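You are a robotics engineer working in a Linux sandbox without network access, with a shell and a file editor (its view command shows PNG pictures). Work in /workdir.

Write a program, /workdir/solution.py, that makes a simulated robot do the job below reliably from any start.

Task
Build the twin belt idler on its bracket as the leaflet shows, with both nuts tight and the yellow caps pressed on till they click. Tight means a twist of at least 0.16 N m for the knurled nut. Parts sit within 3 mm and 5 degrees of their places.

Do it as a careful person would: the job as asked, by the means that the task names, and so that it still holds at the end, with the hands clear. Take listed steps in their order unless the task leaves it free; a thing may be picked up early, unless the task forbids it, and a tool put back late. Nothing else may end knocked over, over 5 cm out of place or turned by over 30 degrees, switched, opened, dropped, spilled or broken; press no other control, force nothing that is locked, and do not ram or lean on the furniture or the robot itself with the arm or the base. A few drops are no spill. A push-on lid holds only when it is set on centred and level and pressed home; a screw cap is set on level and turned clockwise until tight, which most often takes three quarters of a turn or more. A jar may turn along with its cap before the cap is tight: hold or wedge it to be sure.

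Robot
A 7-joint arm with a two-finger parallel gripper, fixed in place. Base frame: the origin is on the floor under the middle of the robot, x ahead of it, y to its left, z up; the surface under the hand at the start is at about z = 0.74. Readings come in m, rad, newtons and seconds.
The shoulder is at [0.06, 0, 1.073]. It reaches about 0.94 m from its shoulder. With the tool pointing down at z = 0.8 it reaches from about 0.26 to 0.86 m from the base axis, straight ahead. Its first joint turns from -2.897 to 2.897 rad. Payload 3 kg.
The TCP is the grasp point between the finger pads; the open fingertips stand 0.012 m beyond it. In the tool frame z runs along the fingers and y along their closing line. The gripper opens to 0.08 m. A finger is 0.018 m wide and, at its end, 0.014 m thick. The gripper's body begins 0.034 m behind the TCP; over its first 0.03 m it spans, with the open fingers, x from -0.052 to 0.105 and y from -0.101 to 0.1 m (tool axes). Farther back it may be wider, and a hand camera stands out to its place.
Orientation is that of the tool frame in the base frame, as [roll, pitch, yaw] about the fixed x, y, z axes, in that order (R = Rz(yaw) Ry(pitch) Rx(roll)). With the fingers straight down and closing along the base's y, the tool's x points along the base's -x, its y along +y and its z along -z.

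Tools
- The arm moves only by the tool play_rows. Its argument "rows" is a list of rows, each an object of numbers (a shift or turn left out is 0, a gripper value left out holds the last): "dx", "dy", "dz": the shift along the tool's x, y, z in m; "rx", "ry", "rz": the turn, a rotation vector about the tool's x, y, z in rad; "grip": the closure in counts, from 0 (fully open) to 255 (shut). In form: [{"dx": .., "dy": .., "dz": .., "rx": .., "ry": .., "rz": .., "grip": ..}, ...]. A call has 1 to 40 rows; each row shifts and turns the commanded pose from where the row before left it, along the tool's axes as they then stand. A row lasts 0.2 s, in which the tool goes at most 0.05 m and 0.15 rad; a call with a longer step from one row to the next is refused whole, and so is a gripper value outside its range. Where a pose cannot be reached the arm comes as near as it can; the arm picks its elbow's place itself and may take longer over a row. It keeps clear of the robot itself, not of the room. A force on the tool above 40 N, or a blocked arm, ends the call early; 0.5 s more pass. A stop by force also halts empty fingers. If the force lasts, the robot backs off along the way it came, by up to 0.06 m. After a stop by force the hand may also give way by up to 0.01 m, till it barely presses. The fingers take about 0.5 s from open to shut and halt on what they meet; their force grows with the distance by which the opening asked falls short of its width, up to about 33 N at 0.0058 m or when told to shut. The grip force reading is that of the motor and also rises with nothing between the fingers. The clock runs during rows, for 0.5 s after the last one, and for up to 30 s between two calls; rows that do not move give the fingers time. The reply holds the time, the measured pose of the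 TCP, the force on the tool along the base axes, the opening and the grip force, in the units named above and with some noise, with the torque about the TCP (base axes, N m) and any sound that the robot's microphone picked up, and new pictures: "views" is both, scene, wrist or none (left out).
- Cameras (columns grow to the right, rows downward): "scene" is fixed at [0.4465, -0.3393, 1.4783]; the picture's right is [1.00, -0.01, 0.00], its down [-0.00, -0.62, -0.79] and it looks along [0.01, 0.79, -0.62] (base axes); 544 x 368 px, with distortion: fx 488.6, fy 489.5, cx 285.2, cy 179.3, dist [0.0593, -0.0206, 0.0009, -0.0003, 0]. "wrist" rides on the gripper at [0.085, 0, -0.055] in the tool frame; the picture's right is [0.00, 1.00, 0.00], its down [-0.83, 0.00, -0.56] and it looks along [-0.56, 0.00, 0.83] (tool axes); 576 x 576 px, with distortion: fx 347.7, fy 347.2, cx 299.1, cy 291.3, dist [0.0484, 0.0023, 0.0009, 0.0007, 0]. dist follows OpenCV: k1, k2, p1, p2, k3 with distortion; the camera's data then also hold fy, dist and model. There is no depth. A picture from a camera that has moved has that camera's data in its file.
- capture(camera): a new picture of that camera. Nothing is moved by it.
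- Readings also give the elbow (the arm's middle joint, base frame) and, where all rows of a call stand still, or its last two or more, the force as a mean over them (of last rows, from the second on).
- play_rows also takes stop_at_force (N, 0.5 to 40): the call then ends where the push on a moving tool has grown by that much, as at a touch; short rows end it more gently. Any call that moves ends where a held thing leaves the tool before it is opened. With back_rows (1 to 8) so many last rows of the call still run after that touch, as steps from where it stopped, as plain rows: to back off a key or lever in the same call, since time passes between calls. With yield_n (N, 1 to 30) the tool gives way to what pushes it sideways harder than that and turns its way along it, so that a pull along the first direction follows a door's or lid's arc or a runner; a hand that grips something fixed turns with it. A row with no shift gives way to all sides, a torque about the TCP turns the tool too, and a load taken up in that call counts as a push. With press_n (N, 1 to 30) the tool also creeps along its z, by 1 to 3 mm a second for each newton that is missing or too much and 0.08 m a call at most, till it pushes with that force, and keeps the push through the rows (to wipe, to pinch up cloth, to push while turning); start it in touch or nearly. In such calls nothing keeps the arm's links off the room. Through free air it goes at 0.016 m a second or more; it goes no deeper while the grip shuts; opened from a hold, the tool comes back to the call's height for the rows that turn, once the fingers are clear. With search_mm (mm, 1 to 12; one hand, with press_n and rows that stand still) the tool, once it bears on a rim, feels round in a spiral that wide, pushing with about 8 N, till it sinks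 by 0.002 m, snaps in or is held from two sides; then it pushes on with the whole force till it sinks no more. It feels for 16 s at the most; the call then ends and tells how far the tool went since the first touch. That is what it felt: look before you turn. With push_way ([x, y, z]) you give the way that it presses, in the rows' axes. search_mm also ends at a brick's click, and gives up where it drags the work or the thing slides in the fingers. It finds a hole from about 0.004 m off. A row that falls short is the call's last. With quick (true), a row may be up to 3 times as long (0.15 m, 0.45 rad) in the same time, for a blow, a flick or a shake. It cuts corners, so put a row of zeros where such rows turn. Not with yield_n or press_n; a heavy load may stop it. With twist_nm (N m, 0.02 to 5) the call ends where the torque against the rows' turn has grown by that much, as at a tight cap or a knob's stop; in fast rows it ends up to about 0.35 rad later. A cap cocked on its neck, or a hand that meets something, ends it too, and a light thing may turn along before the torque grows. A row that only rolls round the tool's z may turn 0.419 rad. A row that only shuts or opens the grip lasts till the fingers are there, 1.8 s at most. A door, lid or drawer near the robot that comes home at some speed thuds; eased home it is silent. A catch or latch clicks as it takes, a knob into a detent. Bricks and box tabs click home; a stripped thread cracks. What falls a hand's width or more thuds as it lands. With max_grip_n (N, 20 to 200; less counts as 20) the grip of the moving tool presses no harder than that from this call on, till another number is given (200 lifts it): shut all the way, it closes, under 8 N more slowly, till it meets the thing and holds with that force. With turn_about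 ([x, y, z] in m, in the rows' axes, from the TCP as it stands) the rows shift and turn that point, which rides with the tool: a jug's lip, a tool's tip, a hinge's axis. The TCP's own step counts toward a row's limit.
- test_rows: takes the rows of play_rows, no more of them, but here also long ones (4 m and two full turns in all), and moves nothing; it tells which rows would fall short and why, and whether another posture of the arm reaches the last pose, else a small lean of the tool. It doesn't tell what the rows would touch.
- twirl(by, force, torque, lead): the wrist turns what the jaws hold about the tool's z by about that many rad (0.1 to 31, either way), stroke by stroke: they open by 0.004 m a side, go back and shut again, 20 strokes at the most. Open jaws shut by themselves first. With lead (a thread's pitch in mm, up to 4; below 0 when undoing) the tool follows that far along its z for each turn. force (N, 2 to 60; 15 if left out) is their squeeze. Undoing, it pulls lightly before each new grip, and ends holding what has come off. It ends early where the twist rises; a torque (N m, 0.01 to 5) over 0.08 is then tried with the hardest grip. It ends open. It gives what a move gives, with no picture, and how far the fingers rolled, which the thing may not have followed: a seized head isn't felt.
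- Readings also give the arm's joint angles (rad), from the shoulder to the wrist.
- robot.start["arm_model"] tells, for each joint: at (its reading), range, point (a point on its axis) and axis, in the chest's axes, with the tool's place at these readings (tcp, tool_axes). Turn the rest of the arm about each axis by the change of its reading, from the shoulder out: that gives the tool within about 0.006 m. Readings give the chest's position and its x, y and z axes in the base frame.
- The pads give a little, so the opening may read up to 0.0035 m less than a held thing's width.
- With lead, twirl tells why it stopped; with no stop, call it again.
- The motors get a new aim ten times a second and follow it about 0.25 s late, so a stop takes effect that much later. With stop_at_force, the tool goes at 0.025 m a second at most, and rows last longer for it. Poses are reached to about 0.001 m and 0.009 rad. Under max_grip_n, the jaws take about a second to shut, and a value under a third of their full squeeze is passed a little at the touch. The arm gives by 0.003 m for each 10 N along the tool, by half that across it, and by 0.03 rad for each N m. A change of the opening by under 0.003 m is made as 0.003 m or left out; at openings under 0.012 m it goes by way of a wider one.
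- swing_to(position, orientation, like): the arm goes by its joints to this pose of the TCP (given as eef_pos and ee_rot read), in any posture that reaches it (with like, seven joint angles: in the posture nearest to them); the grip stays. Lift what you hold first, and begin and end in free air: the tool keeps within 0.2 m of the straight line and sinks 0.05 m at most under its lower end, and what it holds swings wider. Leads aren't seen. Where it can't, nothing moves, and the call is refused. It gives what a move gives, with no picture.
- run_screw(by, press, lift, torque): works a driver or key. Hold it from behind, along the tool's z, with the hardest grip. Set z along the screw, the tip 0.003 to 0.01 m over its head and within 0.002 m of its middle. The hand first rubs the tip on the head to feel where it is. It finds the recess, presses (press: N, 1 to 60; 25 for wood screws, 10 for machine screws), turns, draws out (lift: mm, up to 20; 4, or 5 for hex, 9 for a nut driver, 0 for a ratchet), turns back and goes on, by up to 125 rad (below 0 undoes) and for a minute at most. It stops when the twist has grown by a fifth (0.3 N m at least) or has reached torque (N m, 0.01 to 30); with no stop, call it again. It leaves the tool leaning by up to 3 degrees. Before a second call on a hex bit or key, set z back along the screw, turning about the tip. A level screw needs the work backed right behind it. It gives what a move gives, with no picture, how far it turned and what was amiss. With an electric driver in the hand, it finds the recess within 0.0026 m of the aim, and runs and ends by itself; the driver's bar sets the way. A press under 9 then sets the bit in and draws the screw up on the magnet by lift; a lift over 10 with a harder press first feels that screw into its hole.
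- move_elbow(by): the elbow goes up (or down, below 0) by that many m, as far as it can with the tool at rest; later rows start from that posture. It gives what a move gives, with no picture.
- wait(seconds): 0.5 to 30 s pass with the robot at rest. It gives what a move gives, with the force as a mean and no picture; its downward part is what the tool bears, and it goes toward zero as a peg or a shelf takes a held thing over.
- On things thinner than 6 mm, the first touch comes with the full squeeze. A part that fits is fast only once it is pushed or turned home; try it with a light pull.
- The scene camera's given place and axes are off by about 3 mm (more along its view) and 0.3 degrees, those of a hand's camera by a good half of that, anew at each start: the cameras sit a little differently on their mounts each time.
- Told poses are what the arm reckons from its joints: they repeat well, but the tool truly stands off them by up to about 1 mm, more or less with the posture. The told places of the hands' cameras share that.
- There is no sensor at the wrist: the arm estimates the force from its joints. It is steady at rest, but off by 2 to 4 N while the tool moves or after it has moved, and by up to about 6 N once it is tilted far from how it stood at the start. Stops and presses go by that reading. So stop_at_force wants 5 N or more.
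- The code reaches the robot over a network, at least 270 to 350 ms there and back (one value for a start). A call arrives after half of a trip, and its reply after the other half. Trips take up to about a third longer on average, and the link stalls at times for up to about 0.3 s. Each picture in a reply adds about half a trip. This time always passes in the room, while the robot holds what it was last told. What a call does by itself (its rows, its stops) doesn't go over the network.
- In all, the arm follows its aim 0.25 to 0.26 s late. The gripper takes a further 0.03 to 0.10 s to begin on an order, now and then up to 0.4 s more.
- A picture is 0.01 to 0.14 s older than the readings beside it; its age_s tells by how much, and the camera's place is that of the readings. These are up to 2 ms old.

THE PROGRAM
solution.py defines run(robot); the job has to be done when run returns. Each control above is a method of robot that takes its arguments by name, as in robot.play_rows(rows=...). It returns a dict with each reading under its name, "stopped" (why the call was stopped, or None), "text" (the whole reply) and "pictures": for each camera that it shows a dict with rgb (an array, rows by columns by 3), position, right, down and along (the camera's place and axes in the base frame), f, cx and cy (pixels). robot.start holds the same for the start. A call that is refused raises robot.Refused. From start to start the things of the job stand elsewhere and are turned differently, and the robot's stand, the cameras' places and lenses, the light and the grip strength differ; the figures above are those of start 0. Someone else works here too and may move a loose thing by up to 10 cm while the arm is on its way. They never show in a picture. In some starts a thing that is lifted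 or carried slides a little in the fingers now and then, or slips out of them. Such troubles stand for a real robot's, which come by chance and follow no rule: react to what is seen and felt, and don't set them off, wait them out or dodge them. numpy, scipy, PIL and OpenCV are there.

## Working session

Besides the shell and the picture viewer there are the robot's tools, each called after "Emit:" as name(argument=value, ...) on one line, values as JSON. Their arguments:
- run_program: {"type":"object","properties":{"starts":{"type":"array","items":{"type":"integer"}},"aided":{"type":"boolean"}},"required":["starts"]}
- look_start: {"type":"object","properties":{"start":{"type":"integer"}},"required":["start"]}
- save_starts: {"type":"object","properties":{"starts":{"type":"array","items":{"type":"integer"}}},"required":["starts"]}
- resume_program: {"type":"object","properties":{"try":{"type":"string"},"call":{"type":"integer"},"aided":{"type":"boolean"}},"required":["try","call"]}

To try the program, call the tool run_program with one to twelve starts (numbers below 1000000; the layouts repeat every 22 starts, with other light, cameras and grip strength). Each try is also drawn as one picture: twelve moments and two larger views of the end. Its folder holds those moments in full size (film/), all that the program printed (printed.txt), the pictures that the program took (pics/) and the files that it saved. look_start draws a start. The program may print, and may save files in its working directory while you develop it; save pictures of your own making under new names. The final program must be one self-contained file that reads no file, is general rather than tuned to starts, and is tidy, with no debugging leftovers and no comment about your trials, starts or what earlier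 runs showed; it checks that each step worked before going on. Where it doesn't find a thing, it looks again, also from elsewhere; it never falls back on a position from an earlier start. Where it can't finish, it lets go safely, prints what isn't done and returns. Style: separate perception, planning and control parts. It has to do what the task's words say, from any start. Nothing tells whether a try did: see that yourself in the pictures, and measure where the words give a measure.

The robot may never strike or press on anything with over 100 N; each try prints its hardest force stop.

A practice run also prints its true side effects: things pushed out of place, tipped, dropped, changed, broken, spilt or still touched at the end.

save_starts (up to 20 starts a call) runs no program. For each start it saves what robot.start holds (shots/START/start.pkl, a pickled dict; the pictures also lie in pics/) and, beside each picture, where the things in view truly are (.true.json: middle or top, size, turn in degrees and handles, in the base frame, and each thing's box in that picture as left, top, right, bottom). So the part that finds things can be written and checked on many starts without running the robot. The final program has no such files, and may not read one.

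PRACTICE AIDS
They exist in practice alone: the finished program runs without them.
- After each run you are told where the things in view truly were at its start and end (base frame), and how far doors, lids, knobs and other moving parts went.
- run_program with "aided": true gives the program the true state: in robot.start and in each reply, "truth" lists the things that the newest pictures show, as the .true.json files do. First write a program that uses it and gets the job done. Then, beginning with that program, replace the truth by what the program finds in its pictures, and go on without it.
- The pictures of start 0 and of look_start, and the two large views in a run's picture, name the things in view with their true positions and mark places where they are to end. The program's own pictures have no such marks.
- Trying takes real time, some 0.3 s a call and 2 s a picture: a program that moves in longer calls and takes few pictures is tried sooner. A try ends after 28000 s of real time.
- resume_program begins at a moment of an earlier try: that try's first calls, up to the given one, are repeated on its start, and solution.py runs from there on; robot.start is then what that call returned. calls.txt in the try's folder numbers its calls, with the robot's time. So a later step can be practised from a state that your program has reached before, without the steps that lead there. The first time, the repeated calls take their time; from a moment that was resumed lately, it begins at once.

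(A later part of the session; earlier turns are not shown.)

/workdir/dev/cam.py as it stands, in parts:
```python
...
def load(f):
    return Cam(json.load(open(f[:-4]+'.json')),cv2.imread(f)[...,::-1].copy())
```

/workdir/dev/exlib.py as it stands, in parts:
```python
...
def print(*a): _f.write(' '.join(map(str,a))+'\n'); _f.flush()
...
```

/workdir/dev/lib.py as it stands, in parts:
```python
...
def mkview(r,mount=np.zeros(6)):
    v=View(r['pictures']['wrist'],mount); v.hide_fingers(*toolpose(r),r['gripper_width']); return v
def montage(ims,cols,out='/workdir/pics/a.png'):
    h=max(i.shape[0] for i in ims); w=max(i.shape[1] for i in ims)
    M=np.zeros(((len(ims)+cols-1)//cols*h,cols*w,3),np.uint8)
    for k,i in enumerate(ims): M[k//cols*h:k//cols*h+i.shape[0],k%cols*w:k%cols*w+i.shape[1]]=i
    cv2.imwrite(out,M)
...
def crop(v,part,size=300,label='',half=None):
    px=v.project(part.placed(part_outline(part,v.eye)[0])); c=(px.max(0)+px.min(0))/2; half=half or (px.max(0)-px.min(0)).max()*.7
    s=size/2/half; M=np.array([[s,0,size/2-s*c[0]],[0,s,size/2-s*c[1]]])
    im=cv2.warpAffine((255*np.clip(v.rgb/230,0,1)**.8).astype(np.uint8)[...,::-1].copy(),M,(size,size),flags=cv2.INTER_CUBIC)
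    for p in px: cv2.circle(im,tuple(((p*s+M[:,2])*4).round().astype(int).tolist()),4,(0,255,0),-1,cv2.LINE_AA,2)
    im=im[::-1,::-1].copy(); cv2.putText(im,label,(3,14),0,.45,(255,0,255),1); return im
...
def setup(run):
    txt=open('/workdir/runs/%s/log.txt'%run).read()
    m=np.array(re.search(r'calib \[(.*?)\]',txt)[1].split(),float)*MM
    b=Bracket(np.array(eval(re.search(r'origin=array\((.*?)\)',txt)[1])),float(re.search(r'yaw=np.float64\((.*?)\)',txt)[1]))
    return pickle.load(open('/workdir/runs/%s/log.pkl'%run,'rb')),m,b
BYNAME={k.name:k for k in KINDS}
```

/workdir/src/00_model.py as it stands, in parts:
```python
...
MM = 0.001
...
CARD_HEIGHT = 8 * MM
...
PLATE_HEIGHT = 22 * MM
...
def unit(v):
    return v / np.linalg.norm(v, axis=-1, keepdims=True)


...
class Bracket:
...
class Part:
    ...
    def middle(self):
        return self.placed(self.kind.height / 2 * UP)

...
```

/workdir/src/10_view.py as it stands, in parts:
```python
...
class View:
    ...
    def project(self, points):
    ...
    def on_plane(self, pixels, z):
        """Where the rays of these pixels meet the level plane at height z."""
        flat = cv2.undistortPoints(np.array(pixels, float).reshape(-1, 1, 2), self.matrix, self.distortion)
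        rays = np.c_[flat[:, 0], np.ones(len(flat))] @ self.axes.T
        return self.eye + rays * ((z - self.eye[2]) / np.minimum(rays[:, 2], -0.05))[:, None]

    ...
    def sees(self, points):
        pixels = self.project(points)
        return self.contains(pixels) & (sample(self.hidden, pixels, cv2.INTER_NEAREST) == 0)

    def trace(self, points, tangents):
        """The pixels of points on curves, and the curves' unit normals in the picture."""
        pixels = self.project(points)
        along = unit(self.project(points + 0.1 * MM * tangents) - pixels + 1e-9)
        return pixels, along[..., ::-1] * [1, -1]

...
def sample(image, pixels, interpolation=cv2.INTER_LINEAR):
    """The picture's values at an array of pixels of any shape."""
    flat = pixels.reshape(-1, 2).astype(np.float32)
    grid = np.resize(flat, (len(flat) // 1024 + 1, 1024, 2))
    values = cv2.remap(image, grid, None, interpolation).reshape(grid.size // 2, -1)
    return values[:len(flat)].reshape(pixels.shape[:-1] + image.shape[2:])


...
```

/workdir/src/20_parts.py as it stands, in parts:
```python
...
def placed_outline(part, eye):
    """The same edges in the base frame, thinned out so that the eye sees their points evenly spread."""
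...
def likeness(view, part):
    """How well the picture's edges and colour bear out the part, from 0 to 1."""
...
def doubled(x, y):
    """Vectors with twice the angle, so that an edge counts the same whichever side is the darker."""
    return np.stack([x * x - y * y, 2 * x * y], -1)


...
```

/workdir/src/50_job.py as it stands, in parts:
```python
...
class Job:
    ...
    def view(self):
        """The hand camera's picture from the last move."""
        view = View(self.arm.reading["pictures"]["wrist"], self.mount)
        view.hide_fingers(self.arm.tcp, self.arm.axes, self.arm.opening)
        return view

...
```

Emit:
run_program(starts=[400,401,402,404,406,408,410,413])

```text
start 400: the program ran to its end; ended at 6704 s after 827 calls; force stops 1, the hardest at 40 N; side effects: none; picture: runs/037_start400/film.png
truly, at the start (base frame, m): spacer ring middle [0.123, 0.761, 0.753], turned -54.0 degrees; ball bearing middle [0.183, 0.814, 0.753], turned -54.0 degrees; ball bearing middle [0.256, 0.713, 0.753], turned -54.0 degrees; distance tube middle [0.193, 0.663, 0.755], turned -54.0 degrees; plain pulley middle [0.703, 0.408, 0.764], turned -68.0 degrees; dust shield middle [0.627, 0.378, 0.753], turned -68.0 degrees; rubber mount middle [0.276, 0.822, 0.758], turned -54.0 degrees; mount liner middle [0.777, 0.254, 0.761], turned -68.0 degrees; spacer ring middle [0.158, 0.712, 0.753], turned -54.0 degrees; ball bearing middle [0.22, 0.764, 0.753], turned -54.0 degrees; ball bearing middle [0.292, 0.663, 0.753], turned -54.0 degrees; distance tube middle [0.225, 0.619, 0.755], turned -54.0 degrees; ribbed pulley middle [0.736, 0.324, 0.764], turned -68.0 degrees; dust shield middle [0.658, 0.298, 0.753], turned -68.0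 degrees; rubber mount middle [0.329, 0.748, 0.758], turned -54.0 degrees; mount liner middle [0.721, 0.232, 0.761], turned -68.0 degrees
truly, at the end (base frame, m): spacer ring middle [0.36, 0.558, 0.745], turned -9.0 degrees; ball bearing middle [0.324, 0.716, 0.753], turned 154.0 degrees; ball bearing middle [0.261, 0.719, 0.753], turned -54.0 degrees; distance tube middle [0.31, 0.509, 0.75], turned -37.0 degrees; plain pulley middle [0.703, 0.408, 0.764], turned -68.0 degrees; dust shield middle [0.624, 0.377, 0.753], turned -68.0 degrees; rubber mount middle [0.298, 0.493, 0.751], turned -68.0 degrees; mount liner middle [0.554, 0.492, 0.766], turned -25.0 degrees; ball bearing middle [0.518, 0.529, 0.777], turned -83.0 degrees; ball bearing middle [0.298, 0.669, 0.753], turned -54.0 degrees; distance tube middle [0.231, 0.624, 0.755], turned -54.0 degrees; ribbed pulley middle [0.736, 0.324, 0.764], turned -68.0 degrees; dust shield middle [0.658, 0.298, 0.753], turned -68.0 degrees; rubber mount middle [0.554, 0.492, 0.76], turned -63.0 degrees; mount liner middle [0.721, 0.232, 0.761], turned -68.0 degrees; knurled nut middle [0.553, 0.362, 0.754], turned -68.0 degrees
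the right tube cannot be fitted

start 401: the program ran to its end; ended at 2525 s after 572 calls; force stops 0; side effects: none; picture: runs/037_start401/film.png
truly, at the start (base frame, m): spacer ring middle [0.658, 0.501, 0.753], turned -113.0 degrees; ball bearing middle [0.734, 0.477, 0.753], turned -113.0 degrees; ball bearing middle [0.685, 0.363, 0.753], turned -113.0 degrees; distance tube middle [0.61, 0.391, 0.755], turned -113.0 degrees; plain pulley middle [0.711, -0.178, 0.764], turned -100.0 degrees; dust shield middle [0.63, -0.164, 0.753], turned -100.0 degrees; rubber mount middle [0.789, 0.401, 0.758], turned -113.0 degrees; mount liner middle [0.692, -0.348, 0.761], turned -100.0 degrees; spacer ring middle [0.634, 0.446, 0.753], turned -113.0 degrees; ball bearing middle [0.71, 0.42, 0.753], turned -113.0 degrees; ball bearing middle [0.66, 0.306, 0.753], turned -113.0 degrees; distance tube middle [0.588, 0.34, 0.755], turned -113.0 degrees; ribbed pulley middle [0.695, -0.267, 0.764], turned -100.0 degrees; dust shield middle [0.615, -0.247, 0.753], turned -100.0 degrees; rubber mount middle [0.753, 0.318, 0.758], turned -113.0 degrees; mount liner middle [0.633, -0.337, 0.761], turned -100.0 degrees
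truly, at the end (base frame, m): spacer ring middle [0.603, 0.039, 0.745], turned 179.0 degrees; plain pulley middle [0.74, 0.092, 0.789], turned -78.0 degrees; dust shield middle [0.74, 0.092, 0.811], turned -97.0 degrees; rubber mount middle [0.74, 0.144, 0.76], turned -159.0 degrees; mount liner middle [0.582, 0.147, 0.753], turned -145.0 degrees; ball bearing middle [0.662, 0.15, 0.745], turned -61.0 degrees; ball bearing middle [0.66, 0.306, 0.753], turned -113.0 degrees; distance tube middle [0.588, 0.34, 0.755], turned -113.0 degrees; ribbed pulley middle [0.695, -0.267, 0.764], turned -100.0 degrees; dust shield middle [0.603, -0.045, 0.745], turned 146.0 degrees; rubber mount middle [0.753, 0.318, 0.758], turned -113.0 degrees; mount liner middle [0.741, 0.144, 0.766], turned -84.0 degrees; knurled nut middle [0.559, -0.139, 0.754], turned -100.0 degrees; thread cap middle [0.535, -0.263, 0.755], turned -100.0 degrees; knurled nut middle [0.74, 0.092, 0.822], turned 115.0 degrees; thread cap middle [0.74, 0.092, 0.836], turned -58.0 degrees

start 402: the program ran to its end; ended at 1406 s after 338 calls; force stops 0; side effects: none; picture: runs/037_start402/film.png
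truly, at the start (base frame, m): spacer ring middle [0.109, 0.694, 0.753], turned -22.0 degrees; ball bearing middle [0.132, 0.771, 0.753], turned -22.0 degrees; ball bearing middle [0.247, 0.724, 0.753], turned -22.0 degrees; distance tube middle [0.22, 0.649, 0.755], turned -22.0 degrees; plain pulley middle [0.692, 0.451, 0.764], turned -50.0 degrees; dust shield middle [0.629, 0.398, 0.753], turned -50.0 degrees; rubber mount middle [0.207, 0.827, 0.758], turned -22.0 degrees; mount liner middle [0.811, 0.328, 0.761], turned -50.0 degrees; spacer ring middle [0.165, 0.671, 0.753], turned -22.0 degrees; ball bearing middle [0.19, 0.748, 0.753], turned -22.0 degrees; ball bearing middle [0.304, 0.7, 0.753], turned -22.0 degrees; distance tube middle [0.271, 0.628, 0.755], turned -22.0 degrees; ribbed pulley middle [0.75, 0.382, 0.764], turned -50.0 degrees; dust shield middle [0.684, 0.333, 0.753], turned -50.0 degrees; rubber mount middle [0.291, 0.793, 0.758], turned -22.0 degrees; mount liner middle [0.765, 0.29, 0.761], turned -50.0 degrees
truly, at the end (base frame, m): ball bearing middle [0.446, 0.411, 0.745], turned 10.0 degrees; distance tube middle [0.354, 0.478, 0.747], turned 122.0 degrees; plain pulley middle [0.692, 0.451, 0.764], turned -50.0 degrees; dust shield middle [0.518, 0.529, 0.811], turned -37.0 degrees; rubber mount middle [0.554, 0.492, 0.76], turned -40.0 degrees; mount liner middle [0.668, 0.417, 0.761], turned -32.0 degrees; ribbed pulley middle [0.518, 0.529, 0.789], turned -124.0 degrees; dust shield middle [0.308, 0.506, 0.745], turned -109.0 degrees; mount liner middle [0.554, 0.492, 0.766], turned -16.0 degrees; knurled nut middle [0.565, 0.359, 0.754], turned -50.0 degrees; thread cap middle [0.647, 0.262, 0.755], turned -50.0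 degrees; knurled nut middle [0.518, 0.528, 0.823], turned -30.0 degrees; thread cap middle [0.518, 0.528, 0.836], turned -20.0 degrees; idler bracket middle [0.488, 0.558, 0.793], turned -45.0 degrees; idler leaflet middle [0.688, 0.732, 0.873], turned -43.0 degrees; pulley parts board middle [0.684, 0.339, 0.75], turned -50.0 degrees

start 404: the program ran to its end; ended at 2851 s after 588 calls; force stops 0; side effects: none; picture: runs/037_start404/film.png
truly, at the start (base frame, m): spacer ring middle [0.631, 0.476, 0.753], turned -100.0 degrees; ball bearing middle [0.711, 0.47, 0.753], turned -100.0 degrees; ball bearing middle [0.689, 0.348, 0.753], turned -100.0 degrees; distance tube middle [0.609, 0.358, 0.755], turned -100.0 degrees; plain pulley middle [0.809, -0.166, 0.764], turned -83.0 degrees; dust shield middle [0.727, -0.176, 0.753], turned -83.0 degrees; rubber mount middle [0.781, 0.408, 0.758], turned -100.0 degrees; mount liner middle [0.841, -0.334, 0.761], turned -83.0 degrees; spacer ring middle [0.62, 0.417, 0.753], turned -100.0 degrees; ball bearing middle [0.7, 0.409, 0.753], turned -100.0 degrees; ball bearing middle [0.677, 0.287, 0.753], turned -100.0 degrees; distance tube middle [0.599, 0.304, 0.755], turned -100.0 degrees; ribbed pulley middle [0.819, -0.255, 0.764], turned -83.0 degrees; dust shield middle [0.737, -0.26, 0.753], turned -83.0 degrees; rubber mount middle [0.765, 0.32, 0.758], turned -100.0 degrees; mount liner middle [0.781, -0.341, 0.761], turned -83.0 degrees
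truly, at the end (base frame, m): ball bearing middle [0.601, -0.041, 0.745], turned -88.0 degrees; distance tube middle [0.582, 0.146, 0.747], turned 143.0 degrees; plain pulley middle [0.809, -0.166, 0.764], turned -83.0 degrees; dust shield middle [0.727, -0.176, 0.753], turned -83.0 degrees; rubber mount middle [0.769, 0.266, 0.758], turned -104.0 degrees; mount liner middle [0.602, 0.068, 0.753], turned -7.0 degrees; spacer ring middle [0.62, 0.417, 0.753], turned -100.0 degrees; ball bearing middle [0.678, 0.287, 0.753], turned -100.0 degrees; ribbed pulley middle [0.74, 0.009, 0.789], turned -52.0 degrees; dust shield middle [0.74, 0.009, 0.811], turned -108.0 degrees; rubber mount middle [0.739, -0.043, 0.76], turned -125.0 degrees; mount liner middle [0.781, -0.341, 0.761], turned -83.0 degrees; knurled nut middle [0.652, -0.172, 0.754], turned -83.0 degrees; thread cap middle [0.74, 0.009, 0.836], turned -57.0 degrees; knurled nut middle [0.74, 0.009, 0.823], turned -66.0 degrees; idler bracket middle [0.74, 0.051, 0.793], turned -90.0 degrees
a liner is nowhere to be seen

start 406: the program ran to its end; ended at 1893 s after 283 calls; force stops 0; side effects: none; picture: runs/037_start406/film.png
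truly, at the start (base frame, m): spacer ring middle [0.078, 0.694, 0.753], turned -39.0 degrees; ball bearing middle [0.122, 0.762, 0.753], turned -39.0 degrees; ball bearing middle [0.219, 0.684, 0.753], turned -39.0 degrees; distance tube middle [0.172, 0.619, 0.755], turned -39.0 degrees; plain pulley middle [0.731, 0.423, 0.764], turned -61.0 degrees; dust shield middle [0.66, 0.383, 0.753], turned -61.0 degrees; rubber mount middle [0.209, 0.794, 0.758], turned -39.0 degrees; mount liner middle [0.825, 0.281, 0.761], turned -61.0 degrees; spacer ring middle [0.125, 0.657, 0.753], turned -39.0 degrees; ball bearing middle [0.17, 0.723, 0.753], turned -39.0 degrees; ball bearing middle [0.267, 0.646, 0.753], turned -39.0 degrees; distance tube middle [0.215, 0.585, 0.755], turned -39.0 degrees; ribbed pulley middle [0.775, 0.345, 0.764], turned -61.0 degrees; dust shield middle [0.701, 0.309, 0.753], turned -61.0 degrees; rubber mount middle [0.28, 0.738, 0.758], turned -39.0 degrees; mount liner middle [0.772, 0.252, 0.761], turned -61.0 degrees
truly, at the end (base frame, m): spacer ring middle [0.319, 0.604, 0.745], turned -60.0 degrees; ball bearing middle [0.518, 0.529, 0.777], turned -74.0 degrees; ball bearing middle [0.219, 0.684, 0.753], turned -39.0 degrees; distance tube middle [0.329, 0.519, 0.749], turned 146.0 degrees; plain pulley middle [0.731, 0.423, 0.764], turned -61.0 degrees; dust shield middle [0.66, 0.383, 0.753], turned -61.0 degrees; rubber mount middle [0.338, 0.496, 0.751], turned -160.0 degrees; mount liner middle [0.427, 0.434, 0.753], turned -20.0 degrees; spacer ring middle [0.517, 0.529, 0.767], turned -74.0 degrees; ball bearing middle [0.171, 0.723, 0.753], turned -39.0 degrees; ball bearing middle [0.267, 0.645, 0.753], turned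 -39.0 degrees; distance tube middle [0.215, 0.585, 0.755], turned -39.0 degrees; ribbed pulley middle [0.775, 0.345, 0.764], turned -61.0 degrees; dust shield middle [0.701, 0.309, 0.753], turned -61.0 degrees; rubber mount middle [0.554, 0.492, 0.76], turned -50.0 degrees; mount liner middle [0.554, 0.492, 0.766], turned -19.0 degrees
the right tube cannot be fitted

start 408: the program ran to its end; ended at 1719 s after 364 calls; force stops 0; side effects: none; picture: runs/037_start408/film.png
truly, at the start (base frame, m): spacer ring middle [0.123, 0.686, 0.753], turned -27.0 degrees; ball bearing middle [0.153, 0.761, 0.753], turned -27.0 degrees; ball bearing middle [0.263, 0.703, 0.753], turned -27.0 degrees; distance tube middle [0.23, 0.63, 0.755], turned -27.0 degrees; plain pulley middle [0.672, 0.419, 0.764], turned -55.0 degrees; dust shield middle [0.605, 0.372, 0.753], turned -55.0 degrees; rubber mount middle [0.233, 0.809, 0.758], turned -27.0 degrees; mount liner middle [0.78, 0.287, 0.761], turned -55.0 degrees; spacer ring middle [0.176, 0.658, 0.753], turned -27.0 degrees; ball bearing middle [0.208, 0.732, 0.753], turned -27.0 degrees; ball bearing middle [0.318, 0.675, 0.753], turned -27.0 degrees; distance tube middle [0.278, 0.605, 0.755], turned -27.0 degrees; ribbed pulley middle [0.724, 0.345, 0.764], turned -55.0 degrees; dust shield middle [0.654, 0.302, 0.753], turned -55.0 degrees; rubber mount middle [0.312, 0.768, 0.758], turned -27.0 degrees; mount liner middle [0.731, 0.252, 0.761], turned -55.0 degrees
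truly, at the end (base frame, m): spacer ring middle [0.35, 0.595, 0.745], turned -32.0 degrees; ball bearing middle [0.357, 0.479, 0.745], turned -62.0 degrees; ball bearing middle [0.307, 0.511, 0.745], turned -160.0 degrees; distance tube middle [0.446, 0.411, 0.747], turned -31.0 degrees; plain pulley middle [0.458, 0.588, 0.789], turned -103.0 degrees; dust shield middle [0.605, 0.372, 0.753], turned -55.0 degrees; rubber mount middle [0.421, 0.625, 0.76], turned -81.0 degrees; mount liner middle [0.417, 0.437, 0.749], turned 146.0 degrees; ribbed pulley middle [0.724, 0.345, 0.764], turned -55.0 degrees; dust shield middle [0.458, 0.588, 0.811], turned -26.0 degrees; rubber mount middle [0.313, 0.768, 0.758], turned -28.0 degrees; mount liner middle [0.731, 0.252, 0.761], turned -55.0 degrees; knurled nut middle [0.538, 0.339, 0.754], turned -55.0 degrees; thread cap middle [0.458, 0.588, 0.836], turned -22.0 degrees; knurled nut middle [0.458, 0.588, 0.823], turned -30.0 degrees; thread cap middle [0.362, 0.345, 0.747], turned 25.0 degrees
the left liner cannot be fitted

start 410: the program ran to its end; ended at 1339 s after 340 calls; force stops 0; side effects: none; picture: runs/037_start410/film.png
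truly, at the start (base frame, m): spacer ring middle [0.112, 0.68, 0.753], turned -32.0 degrees; ball bearing middle [0.148, 0.752, 0.753], turned -32.0 degrees; ball bearing middle [0.253, 0.686, 0.753], turned -32.0 degrees; distance tube middle [0.213, 0.616, 0.755], turned -32.0 degrees; plain pulley middle [0.673, 0.397, 0.764], turned -57.0 degrees; dust shield middle [0.605, 0.352, 0.753], turned -57.0 degrees; rubber mount middle [0.231, 0.794, 0.758], turned -32.0 degrees; mount liner middle [0.777, 0.261, 0.761], turned -57.0 degrees; spacer ring middle [0.162, 0.648, 0.753], turned -32.0 degrees; ball bearing middle [0.2, 0.719, 0.753], turned -32.0 degrees; ball bearing middle [0.305, 0.652, 0.753], turned -32.0 degrees; distance tube middle [0.26, 0.586, 0.755], turned -32.0 degrees; ribbed pulley middle [0.723, 0.322, 0.764], turned -57.0 degrees; dust shield middle [0.651, 0.281, 0.753], turned -57.0 degrees; rubber mount middle [0.307, 0.746, 0.758], turned -32.0 degrees; mount liner middle [0.726, 0.229, 0.761], turned -57.0 degrees
truly, at the end (base frame, m): ball bearing middle [0.518, 0.529, 0.801], turned -58.0 degrees; plain pulley middle [0.673, 0.397, 0.764], turned -57.0 degrees; dust shield middle [0.605, 0.352, 0.753], turned -57.0 degrees; rubber mount middle [0.363, 0.482, 0.75], turned -153.0 degrees; mount liner middle [0.453, 0.413, 0.753], turned 19.0 degrees; ball bearing middle [0.308, 0.508, 0.745], turned 143.0 degrees; ball bearing middle [0.305, 0.652, 0.753], turned -32.0 degrees; distance tube middle [0.259, 0.587, 0.755], turned -32.0 degrees; ribbed pulley middle [0.518, 0.529, 0.789], turned -34.0 degrees; dust shield middle [0.52, 0.441, 0.753], turned -44.0 degrees; rubber mount middle [0.554, 0.492, 0.76], turned -38.0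 degrees; mount liner middle [0.554, 0.492, 0.766], turned -20.0 degrees; knurled nut middle [0.536, 0.322, 0.754], turned -57.0 degrees; thread cap middle [0.606, 0.215, 0.755], turned -57.0 degrees; knurled nut middle [0.518, 0.529, 0.823], turned -35.0 degrees; thread cap middle [0.518, 0.529, 0.836], turned -25.0 degrees

start 413: the program ran to its end; ended at 1544 s after 369 calls; force stops 0; side effects: none; picture: runs/037_start413/film.png
truly, at the start (base frame, m): spacer ring middle [0.117, 0.704, 0.753], turned -24.0 degrees; ball bearing middle [0.142, 0.78, 0.753], turned -24.0 degrees; ball bearing middle [0.255, 0.729, 0.753], turned -24.0 degrees; distance tube middle [0.226, 0.655, 0.755], turned -24.0 degrees; plain pulley middle [0.691, 0.44, 0.764], turned -45.0 degrees; dust shield middle [0.633, 0.382, 0.753], turned -45.0 degrees; rubber mount middle [0.219, 0.833, 0.758], turned -24.0 degrees; mount liner middle [0.819, 0.328, 0.761], turned -45.0 degrees; spacer ring middle [0.171, 0.679, 0.753], turned -24.0 degrees; ball bearing middle [0.199, 0.755, 0.753], turned -24.0 degrees; ball bearing middle [0.312, 0.704, 0.753], turned -24.0 degrees; distance tube middle [0.276, 0.632, 0.755], turned -24.0 degrees; ribbed pulley middle [0.754, 0.376, 0.764], turned -45.0 degrees; dust shield middle [0.693, 0.322, 0.753], turned -45.0 degrees; rubber mount middle [0.301, 0.796, 0.758], turned -24.0 degrees; mount liner middle [0.777, 0.286, 0.761], turned -45.0 degrees
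truly, at the end (base frame, m): ball bearing middle [0.333, 0.494, 0.745], turned -20.0 degrees; ball bearing middle [0.485, 0.37, 0.745], turned -10.0 degrees; distance tube middle [0.425, 0.43, 0.747], turned -39.0 degrees; plain pulley middle [0.691, 0.44, 0.764], turned -45.0 degrees; dust shield middle [0.633, 0.382, 0.753], turned -45.0 degrees; rubber mount middle [0.255, 0.797, 0.758], turned -27.0 degrees; mount liner middle [0.715, 0.39, 0.761], turned -32.0 degrees; spacer ring middle [0.171, 0.679, 0.753], turned -24.0 degrees; ribbed pulley middle [0.518, 0.529, 0.789], turned -48.0 degrees; dust shield middle [0.517, 0.529, 0.811], turned -23.0 degrees; rubber mount middle [0.554, 0.492, 0.76], turned -2.0 degrees; mount liner middle [0.554, 0.492, 0.766], turned -10.0 degrees; knurled nut middle [0.517, 0.529, 0.823], turned -30.0 degrees; thread cap middle [0.517, 0.529, 0.836], turned -19.0 degrees; knurled nut middle [0.383, 0.466, 0.746], turned -37.0 degrees; thread cap middle [0.453, 0.409, 0.747], turned -162.0 degrees
```

```bash
cd /workdir; cat > dev/story.py <<'E'
import glob,re,sys
for f in sorted(glob.glob('runs/%s/log.txt'%sys.argv[1])):
    out=[]; n=0; weak=0; cur=None
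    for l in open(f):
        if l.startswith('  #'):
            n=l.split()[0]
            if 'above 40' in l or 'blocked' in l: out.append('FORCE'+n)
            continue
        m=re.match(r'ROUND (.*?) \[(.*?)\] (?:\(array\((.*?)\), .tilt (\S+) score ([\d.]+))?',l)
        if m and (not m[5] or float(m[5])<.35): weak+=1; continue
        if weak and not l.startswith('RELAX'): out.append('..%d'%weak); weak=0
        if m: p=eval(m[3]); out.append('%s(%d,%d,%d t%.1f s%s)'%(n,p[0]*1e3,p[1]*1e3,p[2]*1e3-740,float(m[4]),m[5][1:]))
        elif l.startswith('TAKE'):
            k=re.match(r'TAKE \w+ (.*?) \[',l)[1]; out.append(('\n '+k) if k!=cur else 'T'); cur=k
        elif l.startswith('RESCUE'): out.append('R')
        elif l.startswith('PARK'): out.append('P%.1f'%float(l.split()[-1]))
        elif l.startswith('TROUBLE') and l[8:].strip(): out.append('['+re.sub('the |fingers |on their way.*','',l[8:].strip())[:22]+']')
    print(f[5:17],'\n'.join(x[:int(sys.argv[3])] for x in ' '.join(out).split('\n') if len(x)>int(sys.argv[2]) or not x))
E
python3 dev/story.py '037*' 135 800
```

```text
037_start400 
 tube ..1 #130(420,625,24 t1.5 s.37) ..2 #139(659,606,11 t1.6 s.44) #142(659,605,12 t1.5 s.36) #145(520,438,55 t1.6 s.38) #148(659,605,11 t1.5 s.41) #151(194,660,10 t0.9 s.45) #154(194,661,10 t1.0 s.44) #157(653,603,14 t0.8 s.43) #160(649,616,18 t1.0 s.38) #163(528,742,30 t1.2 s.37) ..3 #175(354,91,17 t1.5 s.47) ..1 #181(765,254,16 t0.8 s.47) #184(774,256,11 t0.9 s.47) ..1 #190(782,249,11 t1.6 s.35) #193(192,659,10 t0.8 s.49) #196(215,608,10 t0.8 s.44) #199(193,658,11 t0.8 s.40) #202(773,257,11 t0.7 s.46) #205(773,256,11 t0.8 s.45) #208(191,662,13 t0.6 s.37) #211(193,660,10 t1.0 s.39) ..1 #217(782,249,11 t1.7 s.44) #220(773,255,13 t0.9 s.40) ..2 #229(768,250,16 t0.9 s.49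) #232(769,250,15 t0.9 s.46) #235(189,658,14 t1.2 s.40) #238(192,659,11 t0.8 s.41) #241(772,252,11 t0.5 s.43) #244(775,25
037_start401 
 spacer #79(683,369,23 t0.0 s.44) #82(683,369,23 t0.0 s.40) #85(682,369,24 t0.0 s.46) #88(683,369,23 t0.0 s.42) #91(683,369,24 t0.0 s.47) #94(683,369,24 t0.0 s.43) #97(684,370,24 t0.3 s.37) #100(683,369,23 t0.0 s.35) ..1 #109(683,369,24 t0.0 s.51) #112(683,369,24 t0.0 s.44) ..1 #118(684,369,23 t0.0 s.47) #121(683,369,23 t0.0 s.41) #124(698,27,44 t0.9 s.45) R [missed spacer] ..1 #138(705,34,33 t0.9 s.61) R [missed spacer] #149(704,62,35 t1.0 s.57) R [missed spacer] #160(702,55,40 t1.1 s.40) #163(703,37,37 t0.8 s.59) R [missed spacer] ..2 #180(712,58,35 t1.6 s.43) ..2 #189(682,368,24 t0.0 s.46) #192(682,368,25 t0.2 s.45) ..3 #204(532,-253,19 t0.4 s.36) #210(522,-305,21 t1.5 s.36) ..2 #219(683,368,24 t0.0 s.49) #222(683,369,24 t0.0 s.44) #225(682,368,24 t0.0 s.51) #228(683,369,24 t0.0 s.44) .
037_start402 
 spacer #62(246,638,13 t0.0 s.88) #65(246,638,13 t0.0 s.87) T [spacer is no longer wh] #70(123,723,13 t0.0 s.86) #73(123,723,13 t0.0 s.87) T 
037_start404 
 cap [cap is no longer where] #433(811,-271,20 t1.9 s.49) #436(811,-272,19 t0.2 s.45) #439(808,-271,22 t1.6 s.45) #442(809,-271,18 t1.5 s.41) #445(810,-271,15 t2.3 s.48) #448(810,-272,18 t1.5 s.42) ..1 #454(770,-344,20 t0.4 s.36) #457(810,-272,17 t2.0 s.45) R P2.3 #471(610,59,13 t2.0 s.53) R P-1.4 #482(592,65,10 t0.8 s.54) R P0.5 #497(608,63,10 t0.0 s.47) T #509(703,-99,8 t3.1 s.93) #512(703,-99,8 t3.1 s.93) R P2.7 #523(602,8,10 t1.6 s.73) R P1.1 #534(606,7,8 t0.0 s.89) T [cap is no longer where] #539(615,66,9 t0.0 s.46) T [have no proper hold of] P0.0 #550(598,67,12 t0.8 s.54) R P0.3 #563(613,69,6 t0.0 s.47) T [have no proper hold of] P0.0 #574(596,67,8 t0.0 s.49) T
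037_start406 
 tube #158(328,518,9 t1.5 s.49) #161(328,518,9 t1.6 s.45) #164(173,617,10 t0.9 s.45) #167(173,616,10 t1.1 s.43) #170(328,518,8 t1.6 s.45) #173(328,518,9 t1.6 s.41) #176(172,612,13 t0.9 s.45) #179(171,616,9 t0.6 s.45) #182(423,628,25 t1.2 s.45) #185(329,519,8 t1.5 s.51) R [hand cannot get at tub] #188(328,520,7 t1.7 s.46) #191(422,626,24 t1.4 s.35) #194(173,617,10 t0.9 s.45) #197(173,617,9 t0.9 s.46) #200(122,648,11 t0.6 s.55) #203(172,617,9 t1.5 s.39) #206(328,518,9 t1.6 s.46) #209(328,518,9 t1.6 s.42) #212(212,658,12 t1.3 s.38) #215(172,615,11 t1.1 s.45) #218(420,622,29 t1.1 s.43) #221(329,519,8 t1.4 s.51) R [hand cannot get at tub] #224(172,615,13 t1.8 s.43) #227(171,616,10 t1.0 s.45) #230(173,617,10 t0.9 s.46) #233(173,617,10 t0.9 s.45) #236(330,522,6 t0.0 s.41) #239(422,626,25 t1.3 s.3
037_start408 
 liner #49(626,454,9 t1.3 s.61) #52(626,454,9 t1.3 s.62) R [hand cannot get at lin] #55(627,455,9 t1.2 s.69) #58(626,454,9 t1.3 s.67) R [hand cannot get at lin] #61(626,454,9 t1.3 s.67) #64(626,454,9 t1.3 s.66) R [hand cannot get at lin] #67(627,455,9 t1.2 s.67) #70(626,454,9 t1.3 s.65) R [hand cannot get at lin] #73(626,455,9 t1.3 s.68) #76(626,455,9 t1.3 s.65) R [hand cannot get at lin] 
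037_start410 
 rubber mount #21(478,557,33 t3.1 s.80) #24(478,557,33 t3.1 s.81) R P3.1 #40(373,486,11 t3.1 s.88) R P2.6 #54(351,480,13 t1.1 s.74) R P0.8 #67(363,481,10 t0.0 s.86) T 
037_start413 
```

```bash
cd /workdir; python3 dev/story.py '037_start400' 135 9000 | sed 's/#[0-9]*([0-9, -]*t[0-9.]* s\.[34][0-9]) //g; s/\.\.[0-9]* //g' | cut -c1-1300;  python3 dev/story.py '037_start401' 135 9000 | sed 's/#[0-9]*([0-9, -]*t[0-9.]* s\.[34][0-9]) //g; s/\.\.[0-9]* //g' | cut -c1-600; grep -B3 'above 40\|blocked' runs/037_start400/log.txt | cut -c1-200; cat > dev/v9.py <<'E'
import sys; sys.path.insert(0,'dev')
from lib import *
ims=[]
for a in sys.argv[2:]:
    run,idx=a.split(':'); L,m,b=setup(run)
    for i in map(int,idx.split(',')):
        t=L[i]['tags']; p=Part(BYNAME[t['name']],t['foot'],axes=t['axes'])
        for r in (L[i-2],L[i]):
            v=mkview(r,m); ims.append(crop(v,p,180,'%s#%d %.2f'%(run[-3:],i,likeness(v,p)),half=30))
montage(ims,int(sys.argv[1]))
E
python3 dev/v9.py 8 037_start400:139,151,175,229 037_start406:161,182,200 037_start401:91,138 037_start404:436,445 037_start408:58
```

```text
037_start400 
 tube R [missed tube] #345(671,392,11 t0.8 s.50) R [missed tube] R [missed tube] #652(378,68,7 t1.7 s.55) #658(771,252,14 t0.9 s.50) R [missed tube] R [missed tube]
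037_start401 
 spacer #109(683,369,24 t0.0 s.51) R [missed spacer] #138(705,34,33 t0.9 s.61) R [missed spacer] #149(704,62,35 t1.0 s.57) R [missed spacer] #163(703,37,37 t0.8 s.59) R [missed spacer] #225(682,368,24 t0.0 s.51) R P-0.1 #295(603,39,5 t0.0 s.91) T 
```

View /workdir/pics/a.png

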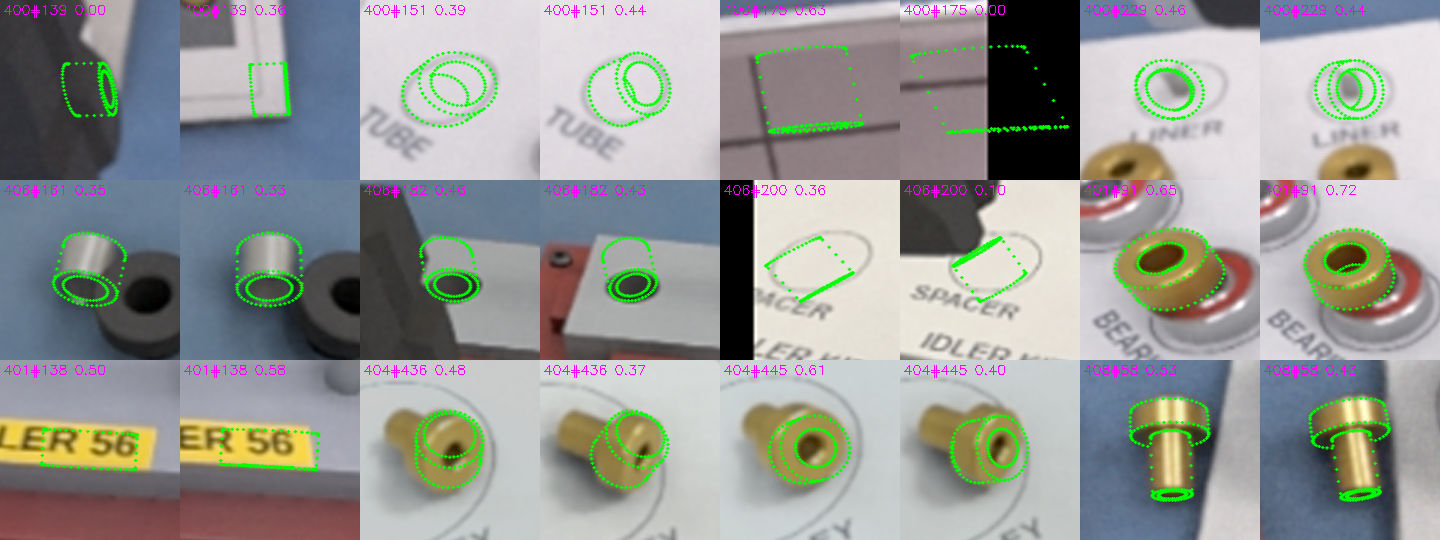

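```bash
cd /workdir; grep -h 'stopped in' runs/037_start400/log.txt | grep -v 'as much as\|left the tool\|torque' | cut -c1-260 | head -4; cat > dev/mkset3.py <<'E'
import sys; sys.path.insert(0,'dev')
from lib import *
out=[]
for d in sorted(glob.glob('runs/037*')+glob.glob('runs/036*')+glob.glob('runs/030_start221')+glob.glob('runs/026*')):
    run=d[5:]; txt=open(d+'/log.txt').read()
    if 'ROUND' not in txt: continue
    L,m,b=setup(run); R=[]; good=[]; cand=None
    for l in txt.split('\n'):
        if l.startswith('  #'): n=int(l.split()[0][1:])
        mm=re.match(r'ROUND (.*?) \[(.*?)\] \(array\((.*?)\), .tilt (\S+) score ([\d.]+)',l)
        if mm and float(mm[5])>.33: R.append((n,mm[1],np.array(eval(mm[3])),float(mm[5]),np.array(mm[2].split(),float)))
        if l.startswith('hover'): t=L[n]['tags']; cand=(t['name'],Part(BYNAME[t['name']],t['foot'],axes=t['axes']).middle)
        if l.startswith(('PARK','hold')) and cand: good.append(cand); cand=None
    good+=[('tube',np.array([.328,.518,.749])),('liner',np.array([.626,.454,.749]))]
    cnt={}
    for n,name,mid,s,pt in R:
        key=(name,*np.round(mid[:2]/.03)); cnt[key]=cnt.get(key,0)+1
        if cnt[key]>4 or (run.endswith('404') and name=='cap' and s<.6): continue
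        V=[r for r in L[:n+1] if 'wrist' in r.get('pictures',{})][-3:]
        out.append(dict(run=run,n=n,tags=L[n]['tags'],score=s,point=pt,true=any(k==name and np.linalg.norm(g-mid)<.008 for k,g in good),m=m,b=(b.origin,b.yaw),V=[{k:r[k] for k in ('eef_pos','ee_rot','gripper_width','pictures')} for r in V]))
pickle.dump(out,open('/tmp/rounds.pkl','wb')); print(len(out))
E
python3 dev/mkset3.py; cat > dev/t_flat.py <<'E'
import sys; sys.path.insert(0,'dev')
from lib import *
from itertools import permutations
def along(view,points,tangents):
    px,nm=view.trace(points,tangents); return (sample(view.grain,px)*doubled(*nm.T)).sum(1)
def flat(views,part,z):
    own=other=0
    for a,b in permutations((views[0],views[-1])):
        P,T=placed_outline(part,a.eye); Q=a.on_plane(a.project(P),z); U=unit(a.on_plane(a.project(P+MM*T),z)-Q+1e-9)
        seen=a.sees(P)&b.sees(Q); here=np.maximum(along(a,P,T),0)*seen
        own+=here.sum(); other+=np.minimum(here,np.maximum(along(b,Q,U),0)).sum()
    return other/(own+1e-6)
T=[];F=[]
for d in pickle.load(open('/tmp/rounds.pkl','rb')):
    t=d['tags']; p=Part(BYNAME[t['name']],t['foot'],axes=t['axes']); V=[mkview(r,d['m']) for r in d['V']]; tz=Bracket(*d['b']).table_z
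    f=[flat(V,p,tz+h) for h in (0,CARD_HEIGHT,PLATE_HEIGHT)]
    (T if d['true'] else F).append((max(f),'%s#%d %s t%.1f s%.2f z%.0f %s'%(d['run'][-3:],d['n'],t['name'][-6:],p.tilt,d['score'],(p.middle[2]-tz)*1e3,np.array(f)),d['score']))
print('true',len(T),np.percentile([x[0] for x in T],[0,25,50,75,90,100])); print('\n'.join(x[1] for x in sorted(T)[-6:]))
W=[x for x in T if x[2]<.62]; print('weak true',len(W),np.percentile([x[0] for x in W],[0,25,50,75,90,100])); print('\n'.join(x[1] for x in sorted(W)[-5:]))
print('false',len(F),np.percentile([x[0] for x in F],[0,10,25,50,75,100])); print('\n'.join(x[1] for x in sorted(F)[:22]))
E
python3 dev/t_flat.py
```

```text
  #257 t1776/4351 2  [0.1945, 0.6582, 0.7616] F [1.3, -0.3, 1.2] T -0.02 q7 -0.599 w 0.016 0.0 ['stops so far: 1, the hardest at 40 N', 'stopped in row 1: the force on the tool passed its limit at 40 N (the readings are from after the stop); the c']
336
true 195 [0.21 0.51 0.63 0.72 0.81 0.92]
406#164 tube t0.9 s0.45 z11 [0.33 0.9  0.17]
203#78 spacer t0.0 s0.92 z5 [0.59 0.9  0.34]
400#407 tube t0.9 s0.48 z11 [0.4  0.91 0.22]
400#151 tube t0.9 s0.45 z11 [0.38 0.91 0.23]
400#404 tube t1.0 s0.48 z11 [0.37 0.91 0.23]
400#154 tube t1.0 s0.44 z11 [0.4  0.92 0.17]
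weak true 38 [0.34 0.54 0.61 0.87 0.9  0.92]
406#164 tube t0.9 s0.45 z11 [0.33 0.9  0.17]
400#407 tube t0.9 s0.48 z11 [0.4  0.91 0.22]
400#151 tube t0.9 s0.45 z11 [0.38 0.91 0.23]
400#404 tube t1.0 s0.48 z11 [0.37 0.91 0.23]
400#154 tube t1.0 s0.44 z11 [0.4  0.92 0.17]
false 141 [0.   0.32 0.61 0.76 0.9  1.  ]
221#278 shield t2.8 s0.37 z22 [0. 0. 0.]
400#145 tube t1.6 s0.38 z55 [0. 0. 0.]
400#217 tube t1.7 s0.44 z11 [0. 0. 0.]
400#300 tube t0.8 s0.40 z19 [0. 0. 0.]
400#458 tube t1.5 s0.43 z57 [0. 0. 0.]
400#476 tube t1.5 s0.35 z13 [0. 0. 0.]
400#571 tube t0.8 s0.43 z15 [0. 0. 0.]
400#595 tube t1.5 s0.46 z14 [0. 0. 0.]
400#733 tube t1.5 s0.45 z57 [0. 0. 0.]
400#739 tube t1.7 s0.37 z11 [0. 0. 0.]
221#200 shield t2.7 s0.36 z14 [0.01 0.   0.  ]
400#175 tube t1.5 s0.47 z17 [0.18 0.24 0.15]
402#43 liner t0.0 s0.68 z21 [0.24 0.25 0.31]
400#760 tube t1.5 s0.40 z11 [0.28 0.3  0.31]
402#40 liner t0.0 s0.67 z21 [0.23 0.27 0.32]
400#604 tube t1.3 s0.36 z13 [0.32 0.   0.  ]
413#43 liner t0.0 s0.67 z20 [0.29 0.25 0.34]
413#46 liner t0.0 s0.68 z20 [0.26 0.25 0.35]
400#190 tube t1.6 s0.35 z11 [0.3  0.48 0.48]
221#304 shield t1.2 s0.34 z23 [0.41 0.45 0.52]
404#23  mount t0.0 s0.79 z18 [0.19 0.3  0.52]
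413#22  mount t0.0 s0.80 z17 [0.22 0.33 0.55]
```

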